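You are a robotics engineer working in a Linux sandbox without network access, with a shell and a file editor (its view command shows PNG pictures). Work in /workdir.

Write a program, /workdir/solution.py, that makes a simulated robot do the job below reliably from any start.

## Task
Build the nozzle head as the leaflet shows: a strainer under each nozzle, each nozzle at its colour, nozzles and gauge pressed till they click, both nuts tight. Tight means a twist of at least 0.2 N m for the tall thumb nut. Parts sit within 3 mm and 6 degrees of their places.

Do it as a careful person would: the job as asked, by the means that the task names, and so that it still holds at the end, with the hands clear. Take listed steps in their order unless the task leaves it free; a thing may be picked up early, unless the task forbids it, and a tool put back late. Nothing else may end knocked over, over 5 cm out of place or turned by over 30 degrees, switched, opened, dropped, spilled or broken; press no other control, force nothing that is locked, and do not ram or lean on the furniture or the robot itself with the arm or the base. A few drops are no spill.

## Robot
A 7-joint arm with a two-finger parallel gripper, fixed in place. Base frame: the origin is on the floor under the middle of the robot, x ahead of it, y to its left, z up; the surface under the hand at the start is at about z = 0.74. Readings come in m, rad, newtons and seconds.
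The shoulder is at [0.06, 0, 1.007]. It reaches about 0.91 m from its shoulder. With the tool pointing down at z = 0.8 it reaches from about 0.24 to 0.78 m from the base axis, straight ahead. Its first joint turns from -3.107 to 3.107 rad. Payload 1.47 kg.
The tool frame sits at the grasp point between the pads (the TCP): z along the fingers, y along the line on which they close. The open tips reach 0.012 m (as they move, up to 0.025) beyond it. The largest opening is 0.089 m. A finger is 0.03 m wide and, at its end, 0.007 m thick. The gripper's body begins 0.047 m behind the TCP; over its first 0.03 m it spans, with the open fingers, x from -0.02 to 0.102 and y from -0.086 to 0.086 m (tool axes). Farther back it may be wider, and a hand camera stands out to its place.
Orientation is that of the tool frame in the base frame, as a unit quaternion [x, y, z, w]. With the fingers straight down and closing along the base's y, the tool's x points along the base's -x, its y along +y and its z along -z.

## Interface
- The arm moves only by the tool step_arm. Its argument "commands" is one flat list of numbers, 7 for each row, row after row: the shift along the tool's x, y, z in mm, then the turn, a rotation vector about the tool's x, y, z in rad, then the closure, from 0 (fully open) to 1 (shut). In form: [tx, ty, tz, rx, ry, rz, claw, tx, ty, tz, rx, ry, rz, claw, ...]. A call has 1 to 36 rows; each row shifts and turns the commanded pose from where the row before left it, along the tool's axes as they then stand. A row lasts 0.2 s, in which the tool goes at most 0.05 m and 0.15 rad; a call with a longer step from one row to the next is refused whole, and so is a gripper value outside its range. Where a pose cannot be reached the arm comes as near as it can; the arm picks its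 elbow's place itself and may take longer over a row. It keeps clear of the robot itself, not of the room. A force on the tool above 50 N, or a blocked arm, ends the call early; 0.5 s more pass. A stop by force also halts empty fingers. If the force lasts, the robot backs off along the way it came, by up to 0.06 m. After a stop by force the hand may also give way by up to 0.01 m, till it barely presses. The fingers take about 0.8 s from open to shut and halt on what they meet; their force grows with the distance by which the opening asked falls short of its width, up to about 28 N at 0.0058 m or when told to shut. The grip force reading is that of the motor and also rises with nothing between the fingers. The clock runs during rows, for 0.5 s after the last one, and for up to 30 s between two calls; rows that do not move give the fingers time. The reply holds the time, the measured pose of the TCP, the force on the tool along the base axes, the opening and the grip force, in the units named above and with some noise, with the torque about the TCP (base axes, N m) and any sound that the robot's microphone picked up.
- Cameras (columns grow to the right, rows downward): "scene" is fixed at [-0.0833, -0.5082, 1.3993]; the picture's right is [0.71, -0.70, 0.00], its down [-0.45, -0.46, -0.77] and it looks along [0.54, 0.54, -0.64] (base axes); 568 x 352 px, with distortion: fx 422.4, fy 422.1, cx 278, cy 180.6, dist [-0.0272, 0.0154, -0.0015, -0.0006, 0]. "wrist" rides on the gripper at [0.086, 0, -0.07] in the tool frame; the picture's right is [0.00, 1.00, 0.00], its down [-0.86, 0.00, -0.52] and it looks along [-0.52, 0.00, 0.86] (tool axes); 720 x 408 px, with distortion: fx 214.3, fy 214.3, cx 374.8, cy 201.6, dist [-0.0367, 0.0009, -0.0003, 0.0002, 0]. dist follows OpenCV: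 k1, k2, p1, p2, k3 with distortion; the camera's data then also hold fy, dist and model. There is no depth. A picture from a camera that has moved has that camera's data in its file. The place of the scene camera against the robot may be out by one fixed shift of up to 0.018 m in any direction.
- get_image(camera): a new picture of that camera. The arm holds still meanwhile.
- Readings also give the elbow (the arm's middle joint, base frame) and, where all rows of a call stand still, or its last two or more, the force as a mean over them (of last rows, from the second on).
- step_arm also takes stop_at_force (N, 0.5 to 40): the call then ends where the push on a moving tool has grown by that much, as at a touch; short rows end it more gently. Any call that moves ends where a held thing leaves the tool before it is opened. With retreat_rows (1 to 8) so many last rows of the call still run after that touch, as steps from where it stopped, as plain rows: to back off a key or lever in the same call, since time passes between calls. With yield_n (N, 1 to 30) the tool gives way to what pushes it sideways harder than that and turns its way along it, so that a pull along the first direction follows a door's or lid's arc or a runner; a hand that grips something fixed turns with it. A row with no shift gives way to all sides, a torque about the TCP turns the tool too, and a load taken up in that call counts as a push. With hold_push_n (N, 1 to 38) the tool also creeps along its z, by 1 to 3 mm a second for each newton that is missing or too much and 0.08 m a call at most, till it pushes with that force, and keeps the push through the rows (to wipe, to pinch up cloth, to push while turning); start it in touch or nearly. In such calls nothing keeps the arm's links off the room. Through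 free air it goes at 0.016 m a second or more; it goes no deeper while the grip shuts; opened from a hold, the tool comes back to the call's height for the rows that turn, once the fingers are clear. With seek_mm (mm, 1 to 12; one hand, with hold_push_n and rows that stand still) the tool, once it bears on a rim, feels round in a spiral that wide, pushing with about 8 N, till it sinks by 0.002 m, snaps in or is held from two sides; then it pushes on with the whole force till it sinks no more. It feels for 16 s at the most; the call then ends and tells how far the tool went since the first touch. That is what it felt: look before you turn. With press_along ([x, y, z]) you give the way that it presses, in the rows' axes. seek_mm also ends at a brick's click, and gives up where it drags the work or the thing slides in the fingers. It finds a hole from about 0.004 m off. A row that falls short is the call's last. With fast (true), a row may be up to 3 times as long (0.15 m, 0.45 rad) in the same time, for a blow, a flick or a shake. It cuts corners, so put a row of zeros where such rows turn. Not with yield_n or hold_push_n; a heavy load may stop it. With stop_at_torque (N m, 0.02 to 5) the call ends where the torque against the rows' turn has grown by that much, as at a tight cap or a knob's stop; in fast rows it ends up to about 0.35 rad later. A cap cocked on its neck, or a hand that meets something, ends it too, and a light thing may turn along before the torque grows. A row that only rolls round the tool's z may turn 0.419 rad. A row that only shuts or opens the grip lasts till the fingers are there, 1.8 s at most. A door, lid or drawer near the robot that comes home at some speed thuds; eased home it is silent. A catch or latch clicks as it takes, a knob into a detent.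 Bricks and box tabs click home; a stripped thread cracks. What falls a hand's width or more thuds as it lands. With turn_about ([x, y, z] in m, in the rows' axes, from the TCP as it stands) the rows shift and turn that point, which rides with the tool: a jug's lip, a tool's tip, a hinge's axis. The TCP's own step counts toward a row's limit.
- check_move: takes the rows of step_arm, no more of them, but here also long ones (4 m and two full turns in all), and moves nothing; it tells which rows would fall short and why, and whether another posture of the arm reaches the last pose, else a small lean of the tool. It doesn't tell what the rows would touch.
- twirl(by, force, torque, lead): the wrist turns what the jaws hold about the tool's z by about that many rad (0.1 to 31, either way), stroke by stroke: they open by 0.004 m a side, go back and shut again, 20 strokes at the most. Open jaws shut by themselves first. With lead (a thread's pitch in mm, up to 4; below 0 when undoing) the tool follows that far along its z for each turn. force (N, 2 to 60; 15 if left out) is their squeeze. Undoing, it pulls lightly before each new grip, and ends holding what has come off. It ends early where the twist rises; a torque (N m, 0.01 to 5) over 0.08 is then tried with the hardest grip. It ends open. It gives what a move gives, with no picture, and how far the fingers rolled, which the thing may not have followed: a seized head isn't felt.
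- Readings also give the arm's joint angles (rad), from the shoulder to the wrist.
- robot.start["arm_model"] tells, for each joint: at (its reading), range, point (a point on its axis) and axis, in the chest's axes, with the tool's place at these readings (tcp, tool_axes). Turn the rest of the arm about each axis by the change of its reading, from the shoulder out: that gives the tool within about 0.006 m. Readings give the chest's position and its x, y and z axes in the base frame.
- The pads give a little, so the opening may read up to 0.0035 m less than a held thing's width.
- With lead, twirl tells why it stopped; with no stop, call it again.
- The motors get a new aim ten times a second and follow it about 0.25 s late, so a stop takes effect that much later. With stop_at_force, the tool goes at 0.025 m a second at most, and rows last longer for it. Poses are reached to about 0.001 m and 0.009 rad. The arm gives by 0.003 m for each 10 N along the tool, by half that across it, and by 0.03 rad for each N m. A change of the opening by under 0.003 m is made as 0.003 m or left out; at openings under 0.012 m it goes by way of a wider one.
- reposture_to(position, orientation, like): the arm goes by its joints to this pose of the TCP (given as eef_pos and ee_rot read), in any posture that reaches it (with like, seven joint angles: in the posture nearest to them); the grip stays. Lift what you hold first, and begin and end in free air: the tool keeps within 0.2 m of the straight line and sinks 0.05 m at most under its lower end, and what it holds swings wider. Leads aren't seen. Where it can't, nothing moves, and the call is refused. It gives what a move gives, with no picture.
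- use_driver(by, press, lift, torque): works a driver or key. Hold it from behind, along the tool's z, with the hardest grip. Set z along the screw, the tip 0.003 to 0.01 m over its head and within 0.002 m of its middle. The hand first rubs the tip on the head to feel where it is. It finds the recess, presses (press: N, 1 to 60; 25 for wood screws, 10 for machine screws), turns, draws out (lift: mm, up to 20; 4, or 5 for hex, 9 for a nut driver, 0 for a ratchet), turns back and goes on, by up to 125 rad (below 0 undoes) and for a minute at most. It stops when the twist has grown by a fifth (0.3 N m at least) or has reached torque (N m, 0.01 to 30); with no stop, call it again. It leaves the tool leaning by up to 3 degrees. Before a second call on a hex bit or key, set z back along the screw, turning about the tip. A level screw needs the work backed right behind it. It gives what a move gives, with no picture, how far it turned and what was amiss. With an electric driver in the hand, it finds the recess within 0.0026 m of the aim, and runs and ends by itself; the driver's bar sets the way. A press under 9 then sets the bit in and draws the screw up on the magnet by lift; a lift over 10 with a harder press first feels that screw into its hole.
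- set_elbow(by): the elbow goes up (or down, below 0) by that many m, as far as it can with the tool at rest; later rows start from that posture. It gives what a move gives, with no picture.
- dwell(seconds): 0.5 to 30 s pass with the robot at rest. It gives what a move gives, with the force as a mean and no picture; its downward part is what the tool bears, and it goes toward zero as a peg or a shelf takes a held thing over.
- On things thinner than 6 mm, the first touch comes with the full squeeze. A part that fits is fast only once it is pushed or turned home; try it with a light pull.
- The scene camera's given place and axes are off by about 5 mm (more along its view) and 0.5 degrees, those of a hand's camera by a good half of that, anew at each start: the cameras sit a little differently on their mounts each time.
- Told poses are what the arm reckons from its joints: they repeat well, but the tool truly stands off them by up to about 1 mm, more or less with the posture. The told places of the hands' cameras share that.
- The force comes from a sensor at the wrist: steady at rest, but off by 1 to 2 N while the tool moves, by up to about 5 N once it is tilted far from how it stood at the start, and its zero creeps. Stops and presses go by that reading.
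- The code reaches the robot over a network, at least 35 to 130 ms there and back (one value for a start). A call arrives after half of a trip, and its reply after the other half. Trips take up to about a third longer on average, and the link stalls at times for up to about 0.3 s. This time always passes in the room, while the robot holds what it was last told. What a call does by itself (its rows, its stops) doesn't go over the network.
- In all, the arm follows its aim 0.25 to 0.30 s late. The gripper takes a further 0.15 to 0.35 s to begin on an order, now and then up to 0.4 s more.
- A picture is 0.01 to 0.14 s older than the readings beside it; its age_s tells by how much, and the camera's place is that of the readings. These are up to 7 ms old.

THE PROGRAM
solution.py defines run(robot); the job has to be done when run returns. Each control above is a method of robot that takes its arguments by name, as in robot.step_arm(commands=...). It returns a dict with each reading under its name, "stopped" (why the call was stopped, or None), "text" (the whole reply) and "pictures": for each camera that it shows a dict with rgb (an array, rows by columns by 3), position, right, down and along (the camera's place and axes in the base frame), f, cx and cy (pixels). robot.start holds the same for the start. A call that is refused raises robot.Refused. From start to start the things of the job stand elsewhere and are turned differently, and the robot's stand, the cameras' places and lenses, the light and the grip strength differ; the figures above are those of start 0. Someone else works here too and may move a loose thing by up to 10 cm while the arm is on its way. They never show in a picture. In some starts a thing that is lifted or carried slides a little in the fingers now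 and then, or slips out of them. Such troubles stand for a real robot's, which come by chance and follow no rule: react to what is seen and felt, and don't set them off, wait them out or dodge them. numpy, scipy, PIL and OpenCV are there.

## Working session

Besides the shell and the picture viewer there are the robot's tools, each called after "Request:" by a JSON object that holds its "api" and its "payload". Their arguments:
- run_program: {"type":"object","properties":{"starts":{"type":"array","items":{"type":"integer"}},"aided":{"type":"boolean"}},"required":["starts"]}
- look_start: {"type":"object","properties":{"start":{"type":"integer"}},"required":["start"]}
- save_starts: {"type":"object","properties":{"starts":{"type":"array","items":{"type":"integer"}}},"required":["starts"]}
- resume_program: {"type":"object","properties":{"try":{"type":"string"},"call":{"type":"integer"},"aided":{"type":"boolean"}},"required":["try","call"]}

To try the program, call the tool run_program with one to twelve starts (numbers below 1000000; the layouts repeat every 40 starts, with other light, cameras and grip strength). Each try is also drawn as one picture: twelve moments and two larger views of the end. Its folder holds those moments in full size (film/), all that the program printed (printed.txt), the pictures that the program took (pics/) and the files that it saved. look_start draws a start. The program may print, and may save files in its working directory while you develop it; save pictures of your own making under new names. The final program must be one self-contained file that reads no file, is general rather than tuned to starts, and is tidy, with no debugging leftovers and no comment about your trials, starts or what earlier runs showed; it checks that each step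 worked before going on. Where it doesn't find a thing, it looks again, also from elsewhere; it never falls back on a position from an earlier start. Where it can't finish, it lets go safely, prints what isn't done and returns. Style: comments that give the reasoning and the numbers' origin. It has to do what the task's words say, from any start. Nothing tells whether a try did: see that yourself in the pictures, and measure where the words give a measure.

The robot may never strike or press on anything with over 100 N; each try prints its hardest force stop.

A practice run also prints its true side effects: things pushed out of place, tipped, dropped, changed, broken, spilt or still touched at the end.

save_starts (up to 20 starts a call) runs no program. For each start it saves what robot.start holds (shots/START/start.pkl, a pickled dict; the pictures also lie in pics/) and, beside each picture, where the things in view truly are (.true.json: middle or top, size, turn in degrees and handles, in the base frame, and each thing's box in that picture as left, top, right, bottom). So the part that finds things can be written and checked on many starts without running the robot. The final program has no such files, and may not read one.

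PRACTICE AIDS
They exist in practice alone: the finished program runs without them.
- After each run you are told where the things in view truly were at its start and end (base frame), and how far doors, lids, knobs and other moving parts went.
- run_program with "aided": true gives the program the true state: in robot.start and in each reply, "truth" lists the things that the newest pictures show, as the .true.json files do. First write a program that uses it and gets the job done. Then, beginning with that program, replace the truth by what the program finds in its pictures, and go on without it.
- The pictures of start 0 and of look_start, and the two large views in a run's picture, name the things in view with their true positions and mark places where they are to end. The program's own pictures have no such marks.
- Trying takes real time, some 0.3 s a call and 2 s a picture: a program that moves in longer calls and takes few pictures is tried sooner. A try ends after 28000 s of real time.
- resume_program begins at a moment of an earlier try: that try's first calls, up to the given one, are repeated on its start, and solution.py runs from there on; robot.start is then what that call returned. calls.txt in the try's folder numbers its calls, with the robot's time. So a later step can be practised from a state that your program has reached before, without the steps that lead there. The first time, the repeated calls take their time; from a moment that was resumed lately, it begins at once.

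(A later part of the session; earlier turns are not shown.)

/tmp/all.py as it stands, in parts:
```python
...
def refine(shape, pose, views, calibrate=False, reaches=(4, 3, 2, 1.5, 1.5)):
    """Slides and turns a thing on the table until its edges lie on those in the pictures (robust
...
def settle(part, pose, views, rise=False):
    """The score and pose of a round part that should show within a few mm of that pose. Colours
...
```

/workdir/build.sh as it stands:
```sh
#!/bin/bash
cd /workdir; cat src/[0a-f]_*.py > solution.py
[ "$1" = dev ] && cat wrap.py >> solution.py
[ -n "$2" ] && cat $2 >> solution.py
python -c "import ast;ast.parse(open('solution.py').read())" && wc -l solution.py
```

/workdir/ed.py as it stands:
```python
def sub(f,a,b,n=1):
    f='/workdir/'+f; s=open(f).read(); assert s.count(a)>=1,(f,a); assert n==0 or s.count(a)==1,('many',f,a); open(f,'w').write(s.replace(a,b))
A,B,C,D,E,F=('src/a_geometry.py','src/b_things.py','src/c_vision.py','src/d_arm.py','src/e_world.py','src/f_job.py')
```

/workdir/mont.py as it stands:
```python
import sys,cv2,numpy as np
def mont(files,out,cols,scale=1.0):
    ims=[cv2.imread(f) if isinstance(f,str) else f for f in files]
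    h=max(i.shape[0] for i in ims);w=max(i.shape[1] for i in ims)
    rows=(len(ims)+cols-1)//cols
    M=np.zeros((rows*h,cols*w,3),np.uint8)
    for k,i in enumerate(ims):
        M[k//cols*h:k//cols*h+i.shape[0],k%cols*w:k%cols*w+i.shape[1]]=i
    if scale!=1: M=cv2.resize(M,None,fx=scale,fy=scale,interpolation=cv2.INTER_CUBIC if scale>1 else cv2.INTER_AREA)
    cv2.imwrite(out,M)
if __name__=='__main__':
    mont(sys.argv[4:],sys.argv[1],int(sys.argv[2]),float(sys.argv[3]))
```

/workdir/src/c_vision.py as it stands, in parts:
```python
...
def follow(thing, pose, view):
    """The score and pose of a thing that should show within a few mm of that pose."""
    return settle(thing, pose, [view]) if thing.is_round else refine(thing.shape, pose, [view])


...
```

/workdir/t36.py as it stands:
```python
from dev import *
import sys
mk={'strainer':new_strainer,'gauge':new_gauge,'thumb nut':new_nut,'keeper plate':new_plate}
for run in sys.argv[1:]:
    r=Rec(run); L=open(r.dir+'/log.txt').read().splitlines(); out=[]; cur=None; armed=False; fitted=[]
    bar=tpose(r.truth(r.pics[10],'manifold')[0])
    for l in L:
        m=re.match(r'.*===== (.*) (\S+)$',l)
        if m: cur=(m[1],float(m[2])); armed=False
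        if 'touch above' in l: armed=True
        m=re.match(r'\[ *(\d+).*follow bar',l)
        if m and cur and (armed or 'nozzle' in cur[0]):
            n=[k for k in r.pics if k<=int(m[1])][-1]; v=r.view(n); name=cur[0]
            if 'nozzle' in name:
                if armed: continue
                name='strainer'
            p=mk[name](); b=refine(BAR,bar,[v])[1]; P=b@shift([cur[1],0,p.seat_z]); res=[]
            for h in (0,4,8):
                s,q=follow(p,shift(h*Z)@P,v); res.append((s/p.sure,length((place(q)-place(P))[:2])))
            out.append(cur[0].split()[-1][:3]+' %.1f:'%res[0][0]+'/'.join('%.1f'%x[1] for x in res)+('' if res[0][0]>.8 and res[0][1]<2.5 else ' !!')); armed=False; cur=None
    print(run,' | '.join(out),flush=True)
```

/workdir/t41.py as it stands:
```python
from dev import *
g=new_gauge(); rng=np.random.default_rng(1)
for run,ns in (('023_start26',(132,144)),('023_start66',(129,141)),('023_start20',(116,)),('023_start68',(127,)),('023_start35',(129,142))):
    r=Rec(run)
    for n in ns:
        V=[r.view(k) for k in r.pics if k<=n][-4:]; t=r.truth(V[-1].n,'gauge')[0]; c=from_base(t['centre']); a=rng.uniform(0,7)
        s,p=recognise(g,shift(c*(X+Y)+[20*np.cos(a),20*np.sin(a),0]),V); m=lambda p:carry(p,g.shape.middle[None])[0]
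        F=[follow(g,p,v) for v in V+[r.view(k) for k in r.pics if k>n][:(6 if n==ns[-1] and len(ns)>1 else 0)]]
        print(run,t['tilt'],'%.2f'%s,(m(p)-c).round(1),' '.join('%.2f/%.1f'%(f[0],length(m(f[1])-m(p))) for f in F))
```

```bash
cd /workdir; python - <<'E'
from ed import *
sub(C,'''    return settle(thing, pose, [view]) if thing.is_round else refine(thing.shape, pose, [view])
''','''    if thing.is_round and not thing.is_polished:
        return settle(thing, pose, [view])
    return refine(thing.shape, pose, [view])
''')
E
export OMP_NUM_THREADS=1 OPENBLAS_NUM_THREADS=1; python t41.py | cut -c1-140 & python t36.py 022_start{1,2,35} | sed 's/ str.*| pla/ pla/'; wait; ./build.sh dev
```

```text
022_start1 pla 1.6:1.8/1.3/1.0 | nut 1.4:1.0/1.0/2.7 | nut 1.4:0.9/1.1/3.2 | gau 1.5:0.4/2.0/2.7
022_start2 pla 1.8:0.3/2.6/1.2 | nut 1.4:0.8/1.3/3.1 | nut 1.5:0.9/1.2/3.2 | gau 1.5:0.5/2.3/2.2
022_start35 pla 1.3:0.5/0.7/1.8 | nut 1.1:1.0/2.9/4.7 | nut 1.5:0.4/1.6/3.3
023_start26 56 0.63 [0.  0.7 0.5] 0.50/1.4 0.55/1.3 0.45/0.8 0.51/0.4
023_start26 56 0.61 [0.3 0.8 0.5] 0.61/0.4 0.57/1.2 0.57/0.4 0.44/0.7 0.56/0.2 0.79/0.3 0.41/1.4 0.33/0.5 0.54/0.7 0.62/0.5
023_start66 56 0.61 [0.2 0.4 0.5] 0.45/1.0 0.53/1.6 0.48/0.5 0.35/0.5
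023_start66 90 0.60 [0.4 0.1 0. ] 0.37/0.9 0.52/0.8 0.63/0.4 0.61/0.5 0.59/0.4 0.65/0.3 0.45/0.5 0.44/0.5 0.46/0.5 0.56/0.4
023_start20 90 0.60 [-0.8 -0.2  0. ] 0.65/1.0 0.47/0.7 0.54/0.2 0.66/0.6
023_start68 90 0.62 [0.2 1.2 0. ] 0.50/0.3 0.61/0.5 0.62/0.5 0.50/0.2
023_start35 0 0.60 [ 0.8  0.2 -0.5] 0.46/0.2 0.50/0.4 0.51/0.3 0.51/0.1
023_start35 90 0.65 [0.5 0.2 0. ] 0.54/0.8 0.73/0.5 0.52/0.6 0.58/0.2 0.63/0.3 0.59/1.0 0.75/0.5 0.67/0.4 0.51/0.5 0.52/0.7
1825 solution.py
```

Request:
{"api": "run_program", "payload": {"starts": [3,5,7,20,26,27,33,35,39,36,28,11], "aided": true}}

```text
start 3: the program ran to its end; ended at 597 s after 370 calls; force stops 0; side effects: none; picture: runs/024_start3/film.png
truly, at the start (base frame, m): manifold bar middle [0.412, 0.129, 0.776], turned 115.0 degrees; thimble strainer middle [0.589, 0.478, 0.753], turned 179.0 degrees; thimble strainer middle [0.629, 0.466, 0.753], turned -175.0 degrees; thimble strainer middle [0.535, 0.399, 0.761], turned -90.0 degrees; thimble strainer middle [0.549, 0.273, 0.753], turned -134.0 degrees; keeper plate middle [0.531, -0.164, 0.756], turned -91.0 degrees; green nozzle middle [0.387, 0.396, 0.751], turned 21.0 degrees; red nozzle middle [0.292, 0.427, 0.751], turned -135.0 degrees; blue nozzle middle [0.451, 0.381, 0.751], turned 59.0 degrees; yellow nozzle middle [0.467, 0.455, 0.751], turned 98.0 degrees; tall thumb nut middle [0.302, -0.068, 0.753], turned 23.0 degrees; tall thumb nut middle [0.537, -0.019, 0.753], turned -94.0 degrees; test gauge middle [0.315, -0.16, 0.76], turned -76.0 degrees; strainer block middle [0.535, 0.42, 0.748], turned -90.0 degrees; leaflet middle [0.692, 0.136, 0.873], turned -92.0 degrees
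truly, at the end (base frame, m): manifold bar middle [0.411, 0.13, 0.776], turned 115.0 degrees; keeper plate middle [0.574, 0.009, 0.75], turned -91.0 degrees; green nozzle middle [0.441, 0.065, 0.803], turned 74.0 degrees; red nozzle middle [0.426, 0.098, 0.803], turned 128.0 degrees; blue nozzle middle [0.411, 0.131, 0.803], turned -1.0 degrees; yellow nozzle middle [0.395, 0.163, 0.803], turned 0.0 degrees; tall thumb nut middle [0.302, -0.068, 0.753], turned 23.0 degrees; tall thumb nut middle [0.537, -0.019, 0.753], turned -94.0 degrees; test gauge middle [0.315, -0.16, 0.76], turned -76.0 degrees; keeper plate rest middle [0.531, -0.164, 0.746], turned -91.0 degrees; leaflet middle [0.692, 0.136, 0.873], turned -91.0 degrees; gauge block middle [0.415, -0.21, 0.751], turned -90.0 degrees; test glue tub middle [0.88, -0.15, 0.776], turned -90.0 degrees
Trying again: a move was cut short.
le "solution.py", line 1796, in w
    r=f(*a,**k)
  File "solution.py", line 1689, in fit
    if not self.fetch(part):
           ~~~~~~~~~~^^^^^^
  File "solution.py", line 1550, in fetch
    self.find(part)
    ~~~~~~~~~^^^^^^
  File "solution.py", line 1399, in find
    self.world.move(thing, guess)
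    ~~~~~~~~~~~~~~~^^^^^^^^^^^^^^
  File "solution.py", line 938, in move
    part.pose = self.bar.pose @ part.seat
                ~~~~~~~~~~~~~~^~~~~~~~~~~
ValueError: matmul: Input operand 0 does not have enough dimensions (has 0, gufunc core with signature (n?,k),(k,m?)->(n?,m?) requires 1)

calls 370 sim 597 real 1702 cpu 214

start 5: the program ran to its end; ended at 1221 s after 504 calls; force stops 0; side effects: none; picture: runs/024_start5/film.png
truly, at the start (base frame, m): manifold bar middle [0.438, 0.165, 0.776], turned -174.0 degrees; thimble strainer middle [0.596, 0.531, 0.753], turned 178.0 degrees; thimble strainer middle [0.371, 0.404, 0.753], turned -77.0 degrees; thimble strainer middle [0.624, 0.383, 0.753], turned -2.0 degrees; thimble strainer middle [0.382, 0.245, 0.753], turned -41.0 degrees; keeper plate middle [0.536, -0.195, 0.756], turned -113.0 degrees; green nozzle middle [0.455, 0.295, 0.751], turned 119.0 degrees; red nozzle middle [0.383, 0.588, 0.751], turned 27.0 degrees; blue nozzle middle [0.377, 0.334, 0.751], turned 75.0 degrees; yellow nozzle middle [0.293, 0.477, 0.751], turned -76.0 degrees; tall thumb nut middle [0.32, 0.027, 0.753], turned -142.0 degrees; tall thumb nut middle [0.41, -0.109, 0.753], turned -88.0 degrees; test gauge middle [0.422, -0.041, 0.76], turned 159.0 degrees
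truly, at the end (base frame, m): manifold bar middle [0.438, 0.165, 0.776], turned -174.0 degrees; thimble strainer middle [0.596, 0.531, 0.753], turned 178.0 degrees; thimble strainer middle [0.515, 0.187, 0.795], turned -63.0 degrees; thimble strainer middle [0.533, 0.156, 0.795], turned 98.0 degrees; keeper plate middle [0.536, -0.195, 0.756], turned -113.0 degrees; green nozzle middle [0.455, 0.295, 0.751], turned 119.0 degrees; red nozzle middle [0.383, 0.588, 0.751], turned 27.0 degrees; blue nozzle middle [0.377, 0.334, 0.751], turned 75.0 degrees; yellow nozzle middle [0.293, 0.477, 0.751], turned -76.0 degrees; tall thumb nut middle [0.32, 0.027, 0.753], turned -142.0 degrees; tall thumb nut middle [0.41, -0.109, 0.753], turned -88.0 degrees; test gauge middle [0.422, -0.041, 0.76], turned 159.0 degrees; gauge block middle [0.415, -0.21, 0.751], turned -90.0 degrees; keeper plate rest middle [0.536, -0.195, 0.746], turned -113.0 degrees
Trying again: the strainer does not show on its seat.
Trying again: the strainer does not show on its seat.
Trying again: the strainer does not go onto its seat.
Trying again: the strainer does not go onto its seat.
Trying again: the strainer does not go onto its seat.
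Trying again: the strainer does not go onto its seat.
Trying again: a move was cut short.
Trying again: the strainer cannot be reached.
Trying again: the fingers missed the strainer.
Trying again: the strainer cannot be reached.
Trying again: the strainer cannot be reached.
Trying again: the strainer cannot be reached.
Giving up: too many tries have failed.
Not fitted: strainer, strainer, strainer, strainer, red nozzle, green nozzle, blue nozzle, yellow nozzle, keeper plate, thumb nut, thumb nut, gauge.
calls 504 sim 1221 real 2657 cpu 812

start 7: the program ran to its end; ended at 883 s after 488 calls; force stops 0; side effects: none; picture: runs/024_start7/film.png
truly, at the start (base frame, m): manifold bar middle [0.463, 0.138, 0.776], turned -137.0 degrees; thimble strainer middle [0.708, 0.498, 0.753], turned -176.0 degrees; thimble strainer middle [0.519, 0.304, 0.753], turned -171.0 degrees; thimble strainer middle [0.49, 0.3, 0.753], turned -19.0 degrees; keeper plate middle [0.691, -0.147, 0.756], turned -62.0 degrees; green nozzle middle [0.454, 0.37, 0.751], turned 68.0 degrees; red nozzle middle [0.408, 0.532, 0.751], turned -98.0 degrees; blue nozzle middle [0.372, 0.307, 0.761], turned -100.0 degrees; yellow nozzle middle [0.432, 0.469, 0.751], turned -115.0 degrees; tall thumb nut middle [0.556, -0.059, 0.753], turned 126.0 degrees; tall thumb nut middle [0.494, -0.145, 0.753], turned 124.0 degrees; test gauge middle [0.369, -0.288, 0.76], turned 108.0 degrees
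truly, at the end (base frame, m): 
Trying again: the fingers missed the thumb nut.
Trying again: the thumb nut has slipped.
Trying again: a move was cut short.
Giving up: too many tries have failed.
Not fitted: thumb nut, thumb nut, gauge.
calls 488 sim 883 real 2021 cpu 265

start 20: the program ran to its end; ended at 1126 s after 445 calls; force stops 0; side effects: none; picture: runs/024_start20/film.png
truly, at the start (base frame, m): manifold bar middle [0.388, 0.422, 0.776], turned -56.0 degrees; thimble strainer middle [0.15, 0.763, 0.753], turned -87.0 degrees; thimble strainer middle [0.391, 0.67, 0.753], turned -155.0 degrees; thimble strainer middle [0.339, 0.643, 0.753], turned 17.0 degrees; thimble strainer middle [0.232, 0.595, 0.761], turned -45.0 degrees; keeper plate middle [0.591, 0.226, 0.756], turned -46.0 degrees; green nozzle middle [0.118, 0.425, 0.751], turned 171.0 degrees; red nozzle middle [0.11, 0.617, 0.751], turned -12.0 degrees; blue nozzle middle [0.22, 0.389, 0.751], turned -150.0 degrees; yellow nozzle middle [0.009, 0.488, 0.751], turned 63.0 degrees; tall thumb nut middle [0.321, 0.195, 0.753], turned 99.0 degrees; tall thumb nut middle [0.408, 0.104, 0.753], turned 148.0 degrees; test gauge middle [0.513, -0.019, 0.76], turned 10.0 degrees; gauge block middle [0.513, 0.047, 0.751], turned -56.0 degrees; keeper plate rest middle [0.591, 0.226, 0.746], turned -46.0 degrees; leaflet middle [0.576, 0.499, 0.873], turned -46.0 degrees
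truly, at the end (base frame, m): manifold bar middle [0.387, 0.421, 0.776], turned -56.0 degrees; keeper plate middle [0.378, 0.434, 0.792], turned 124.0 degrees; green nozzle middle [0.348, 0.48, 0.803], turned 125.0 degrees; red nozzle middle [0.368, 0.45, 0.803], turned 62.0 degrees; blue nozzle middle [0.388, 0.42, 0.803], turned 109.0 degrees; yellow nozzle middle [0.408, 0.39, 0.803], turned -177.0 degrees; tall thumb nut middle [0.43, 0.357, 0.809], turned -111.0 degrees; tall thumb nut middle [0.325, 0.513, 0.809], turned -31.0 degrees; test gauge middle [0.459, 0.314, 0.806], turned -157.0 degrees; keeper plate rest middle [0.591, 0.226, 0.746], turned -46.0 degrees; gauge block middle [0.513, 0.047, 0.751], turned -56.0 degrees; leaflet middle [0.576, 0.499, 0.873], turned -46.0 degrees
The nozzle head is built.
calls 445 sim 1126 real 2291 cpu 231

start 26: the program ran to its end; ended at 1106 s after 452 calls; force stops 0; side effects: none; picture: runs/024_start26/film.png
truly, at the start (base frame, m): manifold bar middle [0.408, 0.159, 0.776], turned 28.0 degrees; thimble strainer middle [0.43, 0.563, 0.753], turned 17.0 degrees; thimble strainer middle [0.387, 0.389, 0.753], turned 153.0 degrees; thimble strainer middle [0.374, 0.431, 0.753], turned 156.0 degrees; thimble strainer middle [0.546, 0.415, 0.753], turned 161.0 degrees; keeper plate middle [0.469, -0.089, 0.756], turned -68.0 degrees; green nozzle middle [0.255, 0.322, 0.751], turned -146.0 degrees; red nozzle middle [0.422, 0.62, 0.751], turned -55.0 degrees; blue nozzle middle [0.344, 0.309, 0.751], turned 105.0 degrees; yellow nozzle middle [0.298, 0.48, 0.751], turned -17.0 degrees; tall thumb nut middle [0.373, 0.012, 0.753], turned 173.0 degrees; tall thumb nut middle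 [0.266, -0.075, 0.753], turned -103.0 degrees; test gauge middle [0.275, -0.196, 0.754], turned 161.0 degrees; leaflet middle [0.681, 0.177, 0.873], turned -92.0 degrees; strainer block middle [0.485, 0.47, 0.748], turned -90.0 degrees
truly, at the end (base frame, m): manifold bar middle [0.407, 0.16, 0.776], turned 28.0 degrees; keeper plate middle [0.393, 0.152, 0.792], turned 28.0 degrees; green nozzle middle [0.345, 0.127, 0.803], turned -103.0 degrees; red nozzle middle [0.377, 0.143, 0.803], turned 39.0 degrees; blue nozzle middle [0.408, 0.16, 0.803], turned 160.0 degrees; yellow nozzle middle [0.44, 0.177, 0.803], turned 152.0 degrees; tall thumb nut middle [0.475, 0.196, 0.809], turned -119.0 degrees; tall thumb nut middle [0.309, 0.107, 0.809], turned 1.0 degrees; test gauge middle [0.521, 0.221, 0.806], turned 136.0 degrees; leaflet middle [0.681, 0.177, 0.873], turned -92.0 degrees; keeper plate rest middle [0.469, -0.089, 0.746], turned -68.0 degrees; strainer block middle [0.485, 0.47, 0.748], turned -90.0 degrees; gauge block middle [0.293, -0.148, 0.751], turned -97.0 degrees
Trying again: the thumb nut has slipped.
The nozzle head is built.
calls 452 sim 1106 real 2306 cpu 221

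start 27: the program ran to its end; ended at 1064 s after 425 calls; force stops 0; side effects: none; picture: runs/024_start27/film.png
truly, at the start (base frame, m): manifold bar middle [0.445, 0.43, 0.776], turned -62.0 degrees; thimble strainer middle [0.208, 0.77, 0.753], turned -155.0 degrees; thimble strainer middle [0.314, 0.737, 0.753], turned 54.0 degrees; thimble strainer middle [0.364, 0.598, 0.753], turned -163.0 degrees; thimble strainer middle [0.206, 0.516, 0.753], turned 35.0 degrees; keeper plate middle [0.694, 0.213, 0.756], turned -34.0 degrees; green nozzle middle [0.147, 0.483, 0.751], turned 161.0 degrees; red nozzle middle [0.194, 0.613, 0.751], turned 41.0 degrees; blue nozzle middle [0.231, 0.365, 0.751], turned -37.0 degrees; yellow nozzle middle [0.126, 0.415, 0.751], turned -25.0 degrees; tall thumb nut middle [0.397, 0.31, 0.753], turned -56.0 degrees; tall thumb nut middle [0.643, 0.153, 0.753], turned -77.0 degrees; test gauge middle [0.443, 0.196, 0.76], turned -155.0 degrees; strainer block middle [0.258, 0.64, 0.748], turned -45.0 degrees
truly, at the end (base frame, m): manifold bar middle [0.444, 0.428, 0.776], turned -62.0 degrees; keeper plate middle [0.436, 0.442, 0.792], turned 117.0 degrees; green nozzle middle [0.411, 0.491, 0.803], turned -62.0 degrees; red nozzle middle [0.427, 0.459, 0.803], turned 131.0 degrees; blue nozzle middle [0.444, 0.427, 0.803], turned 44.0 degrees; yellow nozzle middle [0.461, 0.395, 0.803], turned 70.0 degrees; tall thumb nut middle [0.479, 0.359, 0.809], turned 130.0 degrees; test gauge middle [0.504, 0.313, 0.806], turned -135.0 degrees; gauge block middle [0.466, 0.131, 0.751], turned -64.0 degrees; keeper plate rest middle [0.694, 0.213, 0.746], turned -34.0 degrees
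The nozzle head is built.
calls 425 sim 1064 real 2281 cpu 229

start 33: the program ran to its end; ended at 1157 s after 472 calls; force stops 0; side effects: none; picture: runs/024_start33/film.png
truly, at the start (base frame, m): manifold bar middle [0.445, 0.079, 0.776], turned 178.0 degrees; thimble strainer middle [0.38, 0.395, 0.753], turned -161.0 degrees; thimble strainer middle [0.724, 0.385, 0.753], turned 170.0 degrees; thimble strainer middle [0.664, 0.338, 0.753], turned 142.0 degrees; thimble strainer middle [0.488, 0.151, 0.753], turned 136.0 degrees; keeper plate middle [0.597, -0.093, 0.756], turned -98.0 degrees; green nozzle middle [0.552, 0.176, 0.751], turned 24.0 degrees; red nozzle middle [0.428, 0.512, 0.751], turned 41.0 degrees; blue nozzle middle [0.397, 0.183, 0.751], turned -14.0 degrees; yellow nozzle middle [0.328, 0.266, 0.751], turned -60.0 degrees; tall thumb nut middle [0.422, 0.002, 0.753], turned 2.0 degrees; tall thumb nut middle [0.345, -0.068, 0.753], turned 73.0 degrees; test gauge middle [0.326, -0.159, 0.76], turned -78.0 degrees; gauge block middle [0.415, -0.26, 0.751], turned -90.0 degrees; keeper plate rest middle [0.597, -0.093, 0.746], turned -98.0 degrees
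truly, at the end (base frame, m): manifold bar middle [0.439, 0.075, 0.776], turned 179.0 degrees; keeper plate middle [0.456, 0.075, 0.792], turned 179.0 degrees; green nozzle middle [0.51, 0.074, 0.803], turned 145.0 degrees; red nozzle middle [0.474, 0.074, 0.803], turned 153.0 degrees; blue nozzle middle [0.438, 0.075, 0.803], turned -119.0 degrees; yellow nozzle middle [0.402, 0.076, 0.803], turned 79.0 degrees; tall thumb nut middle [0.362, 0.077, 0.809], turned 176.0 degrees; tall thumb nut middle [0.55, 0.073, 0.809], turned -99.0 degrees; test gauge middle [0.31, 0.079, 0.806], turned 41.0 degrees; keeper plate rest middle [0.597, -0.093, 0.746], turned -98.0 degrees; strainer block middle [0.535, 0.37, 0.748], turned -90.0 degrees; leaflet middle [0.776, 0.084, 0.873], turned -82.0 degrees; gauge block middle [0.415, -0.26, 0.751], turned -90.0 degrees
Trying again: the fingers missed the blue nozzle.
The nozzle head is built.
calls 472 sim 1157 real 2383 cpu 247

start 35: the program ran to its end; ended at 709 s after 380 calls; force stops 0; side effects: nh yellow on the floor; picture: runs/024_start35/film.png
truly, at the start (base frame, m): manifold bar middle [0.372, 0.043, 0.776], turned 178.0 degrees; thimble strainer middle [0.355, 0.603, 0.753], turned -28.0 degrees; thimble strainer middle [0.649, 0.423, 0.753], turned -116.0 degrees; thimble strainer middle [0.558, 0.44, 0.753], turned 112.0 degrees; thimble strainer middle [0.405, 0.341, 0.753], turned -137.0 degrees; keeper plate middle [0.477, -0.197, 0.756], turned -86.0 degrees; green nozzle middle [0.431, 0.277, 0.751], turned -67.0 degrees; red nozzle middle [0.365, 0.451, 0.751], turned -76.0 degrees; blue nozzle middle [0.286, 0.175, 0.751], turned -162.0 degrees; yellow nozzle middle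 [0.302, 0.333, 0.751], turned 134.0 degrees; tall thumb nut middle [0.333, -0.044, 0.753], turned -51.0 degrees; tall thumb nut middle [0.405, -0.044, 0.753], turned -112.0 degrees; test gauge middle [0.265, -0.168, 0.76], turned -42.0 degrees; leaflet middle [0.647, 0.148, 0.873], turned -92.0 degrees; keeper plate rest middle [0.477, -0.197, 0.746], turned -86.0 degrees; gauge block middle [0.365, -0.21, 0.751], turned -90.0 degrees
truly, at the end (base frame, m): manifold bar middle [0.372, 0.043, 0.776], turned 178.0 degrees; thimble strainer middle [0.335, 0.044, 0.787], turned -134.0 degrees; keeper plate middle [0.477, -0.197, 0.756], turned -86.0 degrees; green nozzle middle [0.444, 0.04, 0.803], turned 131.0 degrees; red nozzle middle [0.407, 0.041, 0.803], turned 142.0 degrees; blue nozzle middle [0.373, 0.043, 0.804], turned -109.0 degrees; tall thumb nut middle [0.333, -0.044, 0.753], turned -51.0 degrees; tall thumb nut middle [0.405, -0.044, 0.753], turned -112.0 degrees; test gauge middle [0.265, -0.168, 0.76], turned -42.0 degrees; leaflet middle [0.647, 0.148, 0.873], turned -92.0 degrees; keeper plate rest middle [0.477, -0.197, 0.746], turned -86.0 degrees; gauge block middle [0.365, -0.21, 0.751], turned -90.0 degrees
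Trying again: a move was cut short.
Trying again: a move was cut short.
Giving up: the yellow nozzle is nowhere to be seen.
Not fitted: yellow nozzle, keeper plate, thumb nut, thumb nut, gauge.
calls 380 sim 709 real 1866 cpu 342

start 39: the program ran to its end; ended at 1051 s after 393 calls; force stops 0; side effects: none; picture: runs/024_start39/film.png
truly, at the start (base frame, m): manifold bar middle [0.441, 0.033, 0.776], turned -104.0 degrees; thimble strainer middle [0.471, 0.469, 0.753], turned -3.0 degrees; thimble strainer middle [0.402, 0.381, 0.753], turned 171.0 degrees; thimble strainer middle [0.548, 0.28, 0.753], turned 82.0 degrees; thimble strainer middle [0.419, 0.313, 0.753], turned 151.0 degrees; keeper plate middle [0.542, -0.273, 0.756], turned -100.0 degrees; green nozzle middle [0.365, 0.298, 0.761], turned -84.0 degrees; red nozzle middle [0.294, 0.433, 0.751], turned -9.0 degrees; blue nozzle middle [0.306, 0.26, 0.751], turned -73.0 degrees; yellow nozzle middle [0.246, 0.317, 0.751], turned -31.0 degrees; tall thumb nut middle [0.316, 0.028, 0.753], turned 102.0 degrees; tall thumb nut middle [0.385, -0.175, 0.753], turned 5.0 degrees; test gauge middle [0.34, -0.349, 0.754], turned 41.0 degrees; leaflet middle [0.708, 0.032, 0.873], turned -90.0 degrees; keeper plate rest middle [0.542, -0.273, 0.746], turned -100.0 degrees
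truly, at the end (base frame, m): manifold bar middle [0.438, 0.03, 0.776], turned -104.0 degrees; keeper plate middle [0.442, 0.047, 0.792], turned -104.0 degrees; green nozzle middle [0.456, 0.099, 0.803], turned -129.0 degrees; red nozzle middle [0.447, 0.064, 0.803], turned 102.0 degrees; blue nozzle middle [0.438, 0.029, 0.803], turned 16.0 degrees; yellow nozzle middle [0.429, -0.005, 0.803], turned 6.0 degrees; tall thumb nut middle [0.465, 0.138, 0.809], turned -155.0 degrees; tall thumb nut middle [0.419, -0.044, 0.809], turned 142.0 degrees; test gauge middle [0.406, -0.095, 0.806], turned 73.0 degrees; keeper plate rest middle [0.542, -0.273, 0.746], turned -100.0 degrees; gauge block middle [0.387, -0.341, 0.751], turned -69.0 degrees; leaflet middle [0.708, 0.032, 0.873], turned -90.0 degrees
The nozzle head is built.
calls 393 sim 1051 real 2199 cpu 172

start 36: the program ran to its end; ended at 1659 s after 665 calls; force stops 0; side effects: none; picture: runs/024_start36/film.png
truly, at the start (base frame, m): manifold bar middle [0.5, 0.154, 0.776], turned 126.0 degrees; thimble strainer middle [0.728, 0.482, 0.753], turned -73.0 degrees; thimble strainer middle [0.52, 0.414, 0.753], turned 38.0 degrees; thimble strainer middle [0.516, 0.461, 0.753], turned 18.0 degrees; thimble strainer middle [0.473, 0.396, 0.753], turned -46.0 degrees; keeper plate middle [0.589, -0.159, 0.756], turned -92.0 degrees; green nozzle middle [0.443, 0.47, 0.751], turned 59.0 degrees; red nozzle middle [0.623, 0.573, 0.751], turned 40.0 degrees; blue nozzle middle [0.438, 0.338, 0.751], turned -79.0 degrees; yellow nozzle middle [0.355, 0.475, 0.751], turned 40.0 degrees; tall thumb nut middle [0.502, -0.023, 0.753], turned -28.0 degrees; tall thumb nut middle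 [0.36, -0.114, 0.753], turned 147.0 degrees; test gauge middle [0.447, -0.291, 0.76], turned -27.0 degrees
truly, at the end (base frame, m): manifold bar middle [0.491, 0.161, 0.776], turned 124.0 degrees; keeper plate middle [0.501, 0.146, 0.792], turned -56.0 degrees; green nozzle middle [0.531, 0.102, 0.803], turned 122.0 degrees; red nozzle middle [0.511, 0.131, 0.803], turned 59.0 degrees; blue nozzle middle [0.49, 0.161, 0.803], turned -109.0 degrees; yellow nozzle middle [0.47, 0.191, 0.803], turned -11.0 degrees; tall thumb nut middle [0.553, 0.068, 0.809], turned 108.0 degrees; tall thumb nut middle [0.448, 0.224, 0.809], turned -34.0 degrees; test gauge middle [0.447, -0.291, 0.76], turned -27.0 degrees; strainer block middle [0.585, 0.42, 0.748], turned -90.0 degrees; leaflet middle [0.759, 0.124, 0.873], turned -95.0 degrees
Trying again: the fingers missed the blue nozzle.
Trying again: the thumb nut does not show on its seat.
Giving up: the thumb nut is nowhere to be seen.
Not fitted: thumb nut, gauge.
calls 665 sim 1659 real 3163 cpu 580

start 28: the program ran to its end; ended at 1375 s after 528 calls; force stops 0; side effects: none; picture: runs/024_start28/film.png
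truly, at the start (base frame, m): manifold bar middle [0.245, 0.454, 0.776], turned 27.0 degrees; thimble strainer middle [0.021, 0.71, 0.753], turned -92.0 degrees; thimble strainer middle [0.099, 0.615, 0.753], turned 15.0 degrees; thimble strainer middle [0.256, 0.712, 0.753], turned -47.0 degrees; thimble strainer middle [0.19, 0.692, 0.753], turned 58.0 degrees; keeper plate middle [0.507, 0.393, 0.756], turned -57.0 degrees; green nozzle middle [0.152, 0.573, 0.751], turned -111.0 degrees; red nozzle middle [-0.02, 0.763, 0.751], turned -154.0 degrees; blue nozzle middle [0.072, 0.559, 0.751], turned -163.0 degrees; yellow nozzle middle [0.029, 0.645, 0.751], turned -70.0 degrees; tall thumb nut middle [0.317, 0.342, 0.753], turned 179.0 degrees; tall thumb nut middle [0.306, 0.265, 0.753], turned -116.0 degrees; test gauge middle [0.344, 0.143, 0.76], turned -42.0 degrees
truly, at the end (base frame, m): manifold bar middle [0.244, 0.449, 0.776], turned 26.0 degrees; keeper plate middle [0.229, 0.441, 0.792], turned 26.0 degrees; green nozzle middle [0.18, 0.418, 0.803], turned -13.0 degrees; red nozzle middle [0.212, 0.434, 0.803], turned 150.0 degrees; blue nozzle middle [0.245, 0.449, 0.803], turned -63.0 degrees; yellow nozzle middle [0.277, 0.465, 0.803], turned -93.0 degrees; tall thumb nut middle [0.313, 0.483, 0.809], turned 34.0 degrees; tall thumb nut middle [0.144, 0.4, 0.809], turned 28.0 degrees; test gauge middle [0.359, 0.506, 0.806], turned 171.0 degrees; gauge block middle [0.392, 0.191, 0.751], turned -37.0 degrees; keeper plate rest middle [0.507, 0.393, 0.746], turned -57.0 degrees; leaflet middle [0.481, 0.666, 0.873], turned -47.0 degrees
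Trying again: the yellow nozzle has slipped.
The nozzle head is built.
calls 528 sim 1375 real 2678 cpu 299

start 11: the program ran to its end; ended at 1056 s after 437 calls; force stops 0; side effects: none; picture: runs/024_start11/film.png
truly, at the start (base frame, m): manifold bar middle [0.465, 0.068, 0.776], turned 17.0 degrees; thimble strainer middle [0.427, 0.37, 0.753], turned -67.0 degrees; thimble strainer middle [0.588, 0.43, 0.753], turned 32.0 degrees; thimble strainer middle [0.523, 0.209, 0.753], turned 37.0 degrees; thimble strainer middle [0.576, 0.285, 0.753], turned 172.0 degrees; keeper plate middle [0.516, -0.147, 0.756], turned -109.0 degrees; green nozzle middle [0.48, 0.281, 0.751], turned 53.0 degrees; red nozzle middle [0.371, 0.515, 0.751], turned 18.0 degrees; blue nozzle middle [0.433, 0.192, 0.751], turned -65.0 degrees; yellow nozzle middle [0.378, 0.407, 0.751], turned 127.0 degrees; tall thumb nut middle [0.41, -0.101, 0.753], turned -97.0 degrees; tall thumb nut middle [0.288, -0.052, 0.753], turned 145.0 degrees; test gauge middle [0.309, -0.24, 0.76], turned 102.0 degrees; keeper plate rest middle [0.516, -0.147, 0.746], turned -109.0 degrees; gauge block middle [0.415, -0.26, 0.751], turned -90.0 degrees; leaflet middle [0.781, 0.104, 0.873], turned -90.0 degrees
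truly, at the end (base frame, m): manifold bar middle [0.464, 0.066, 0.776], turned 16.0 degrees; keeper plate middle [0.448, 0.061, 0.792], turned -164.0 degrees; green nozzle middle [0.396, 0.046, 0.803], turned 132.0 degrees; red nozzle middle [0.431, 0.056, 0.803], turned 109.0 degrees; blue nozzle middle [0.465, 0.066, 0.803], turned -173.0 degrees; yellow nozzle middle [0.5, 0.076, 0.803], turned -103.0 degrees; tall thumb nut middle [0.538, 0.087, 0.809], turned -20.0 degrees; tall thumb nut middle [0.358, 0.035, 0.809], turned 70.0 degrees; test gauge middle [0.588, 0.101, 0.806], turned 177.0 degrees; keeper plate rest middle [0.516, -0.147, 0.746], turned -109.0 degrees; leaflet middle [0.781, 0.104, 0.873], turned -90.0 degrees; strainer block middle [0.535, 0.371, 0.748], turned -90.0 degrees; gauge block middle [0.415, -0.26, 0.751], turned -90.0 degrees
The nozzle head is built.
calls 437 sim 1056 real 2269 cpu 225
```

```bash
cd /workdir && wc -l src/*.py wrap.py dev.py
```

```text
  172 src/a_geometry.py
  176 src/b_things.py
  363 src/c_vision.py
  178 src/d_arm.py
  426 src/e_world.py
  442 src/f_job.py
   68 wrap.py
   71 dev.py
 1896 total
```

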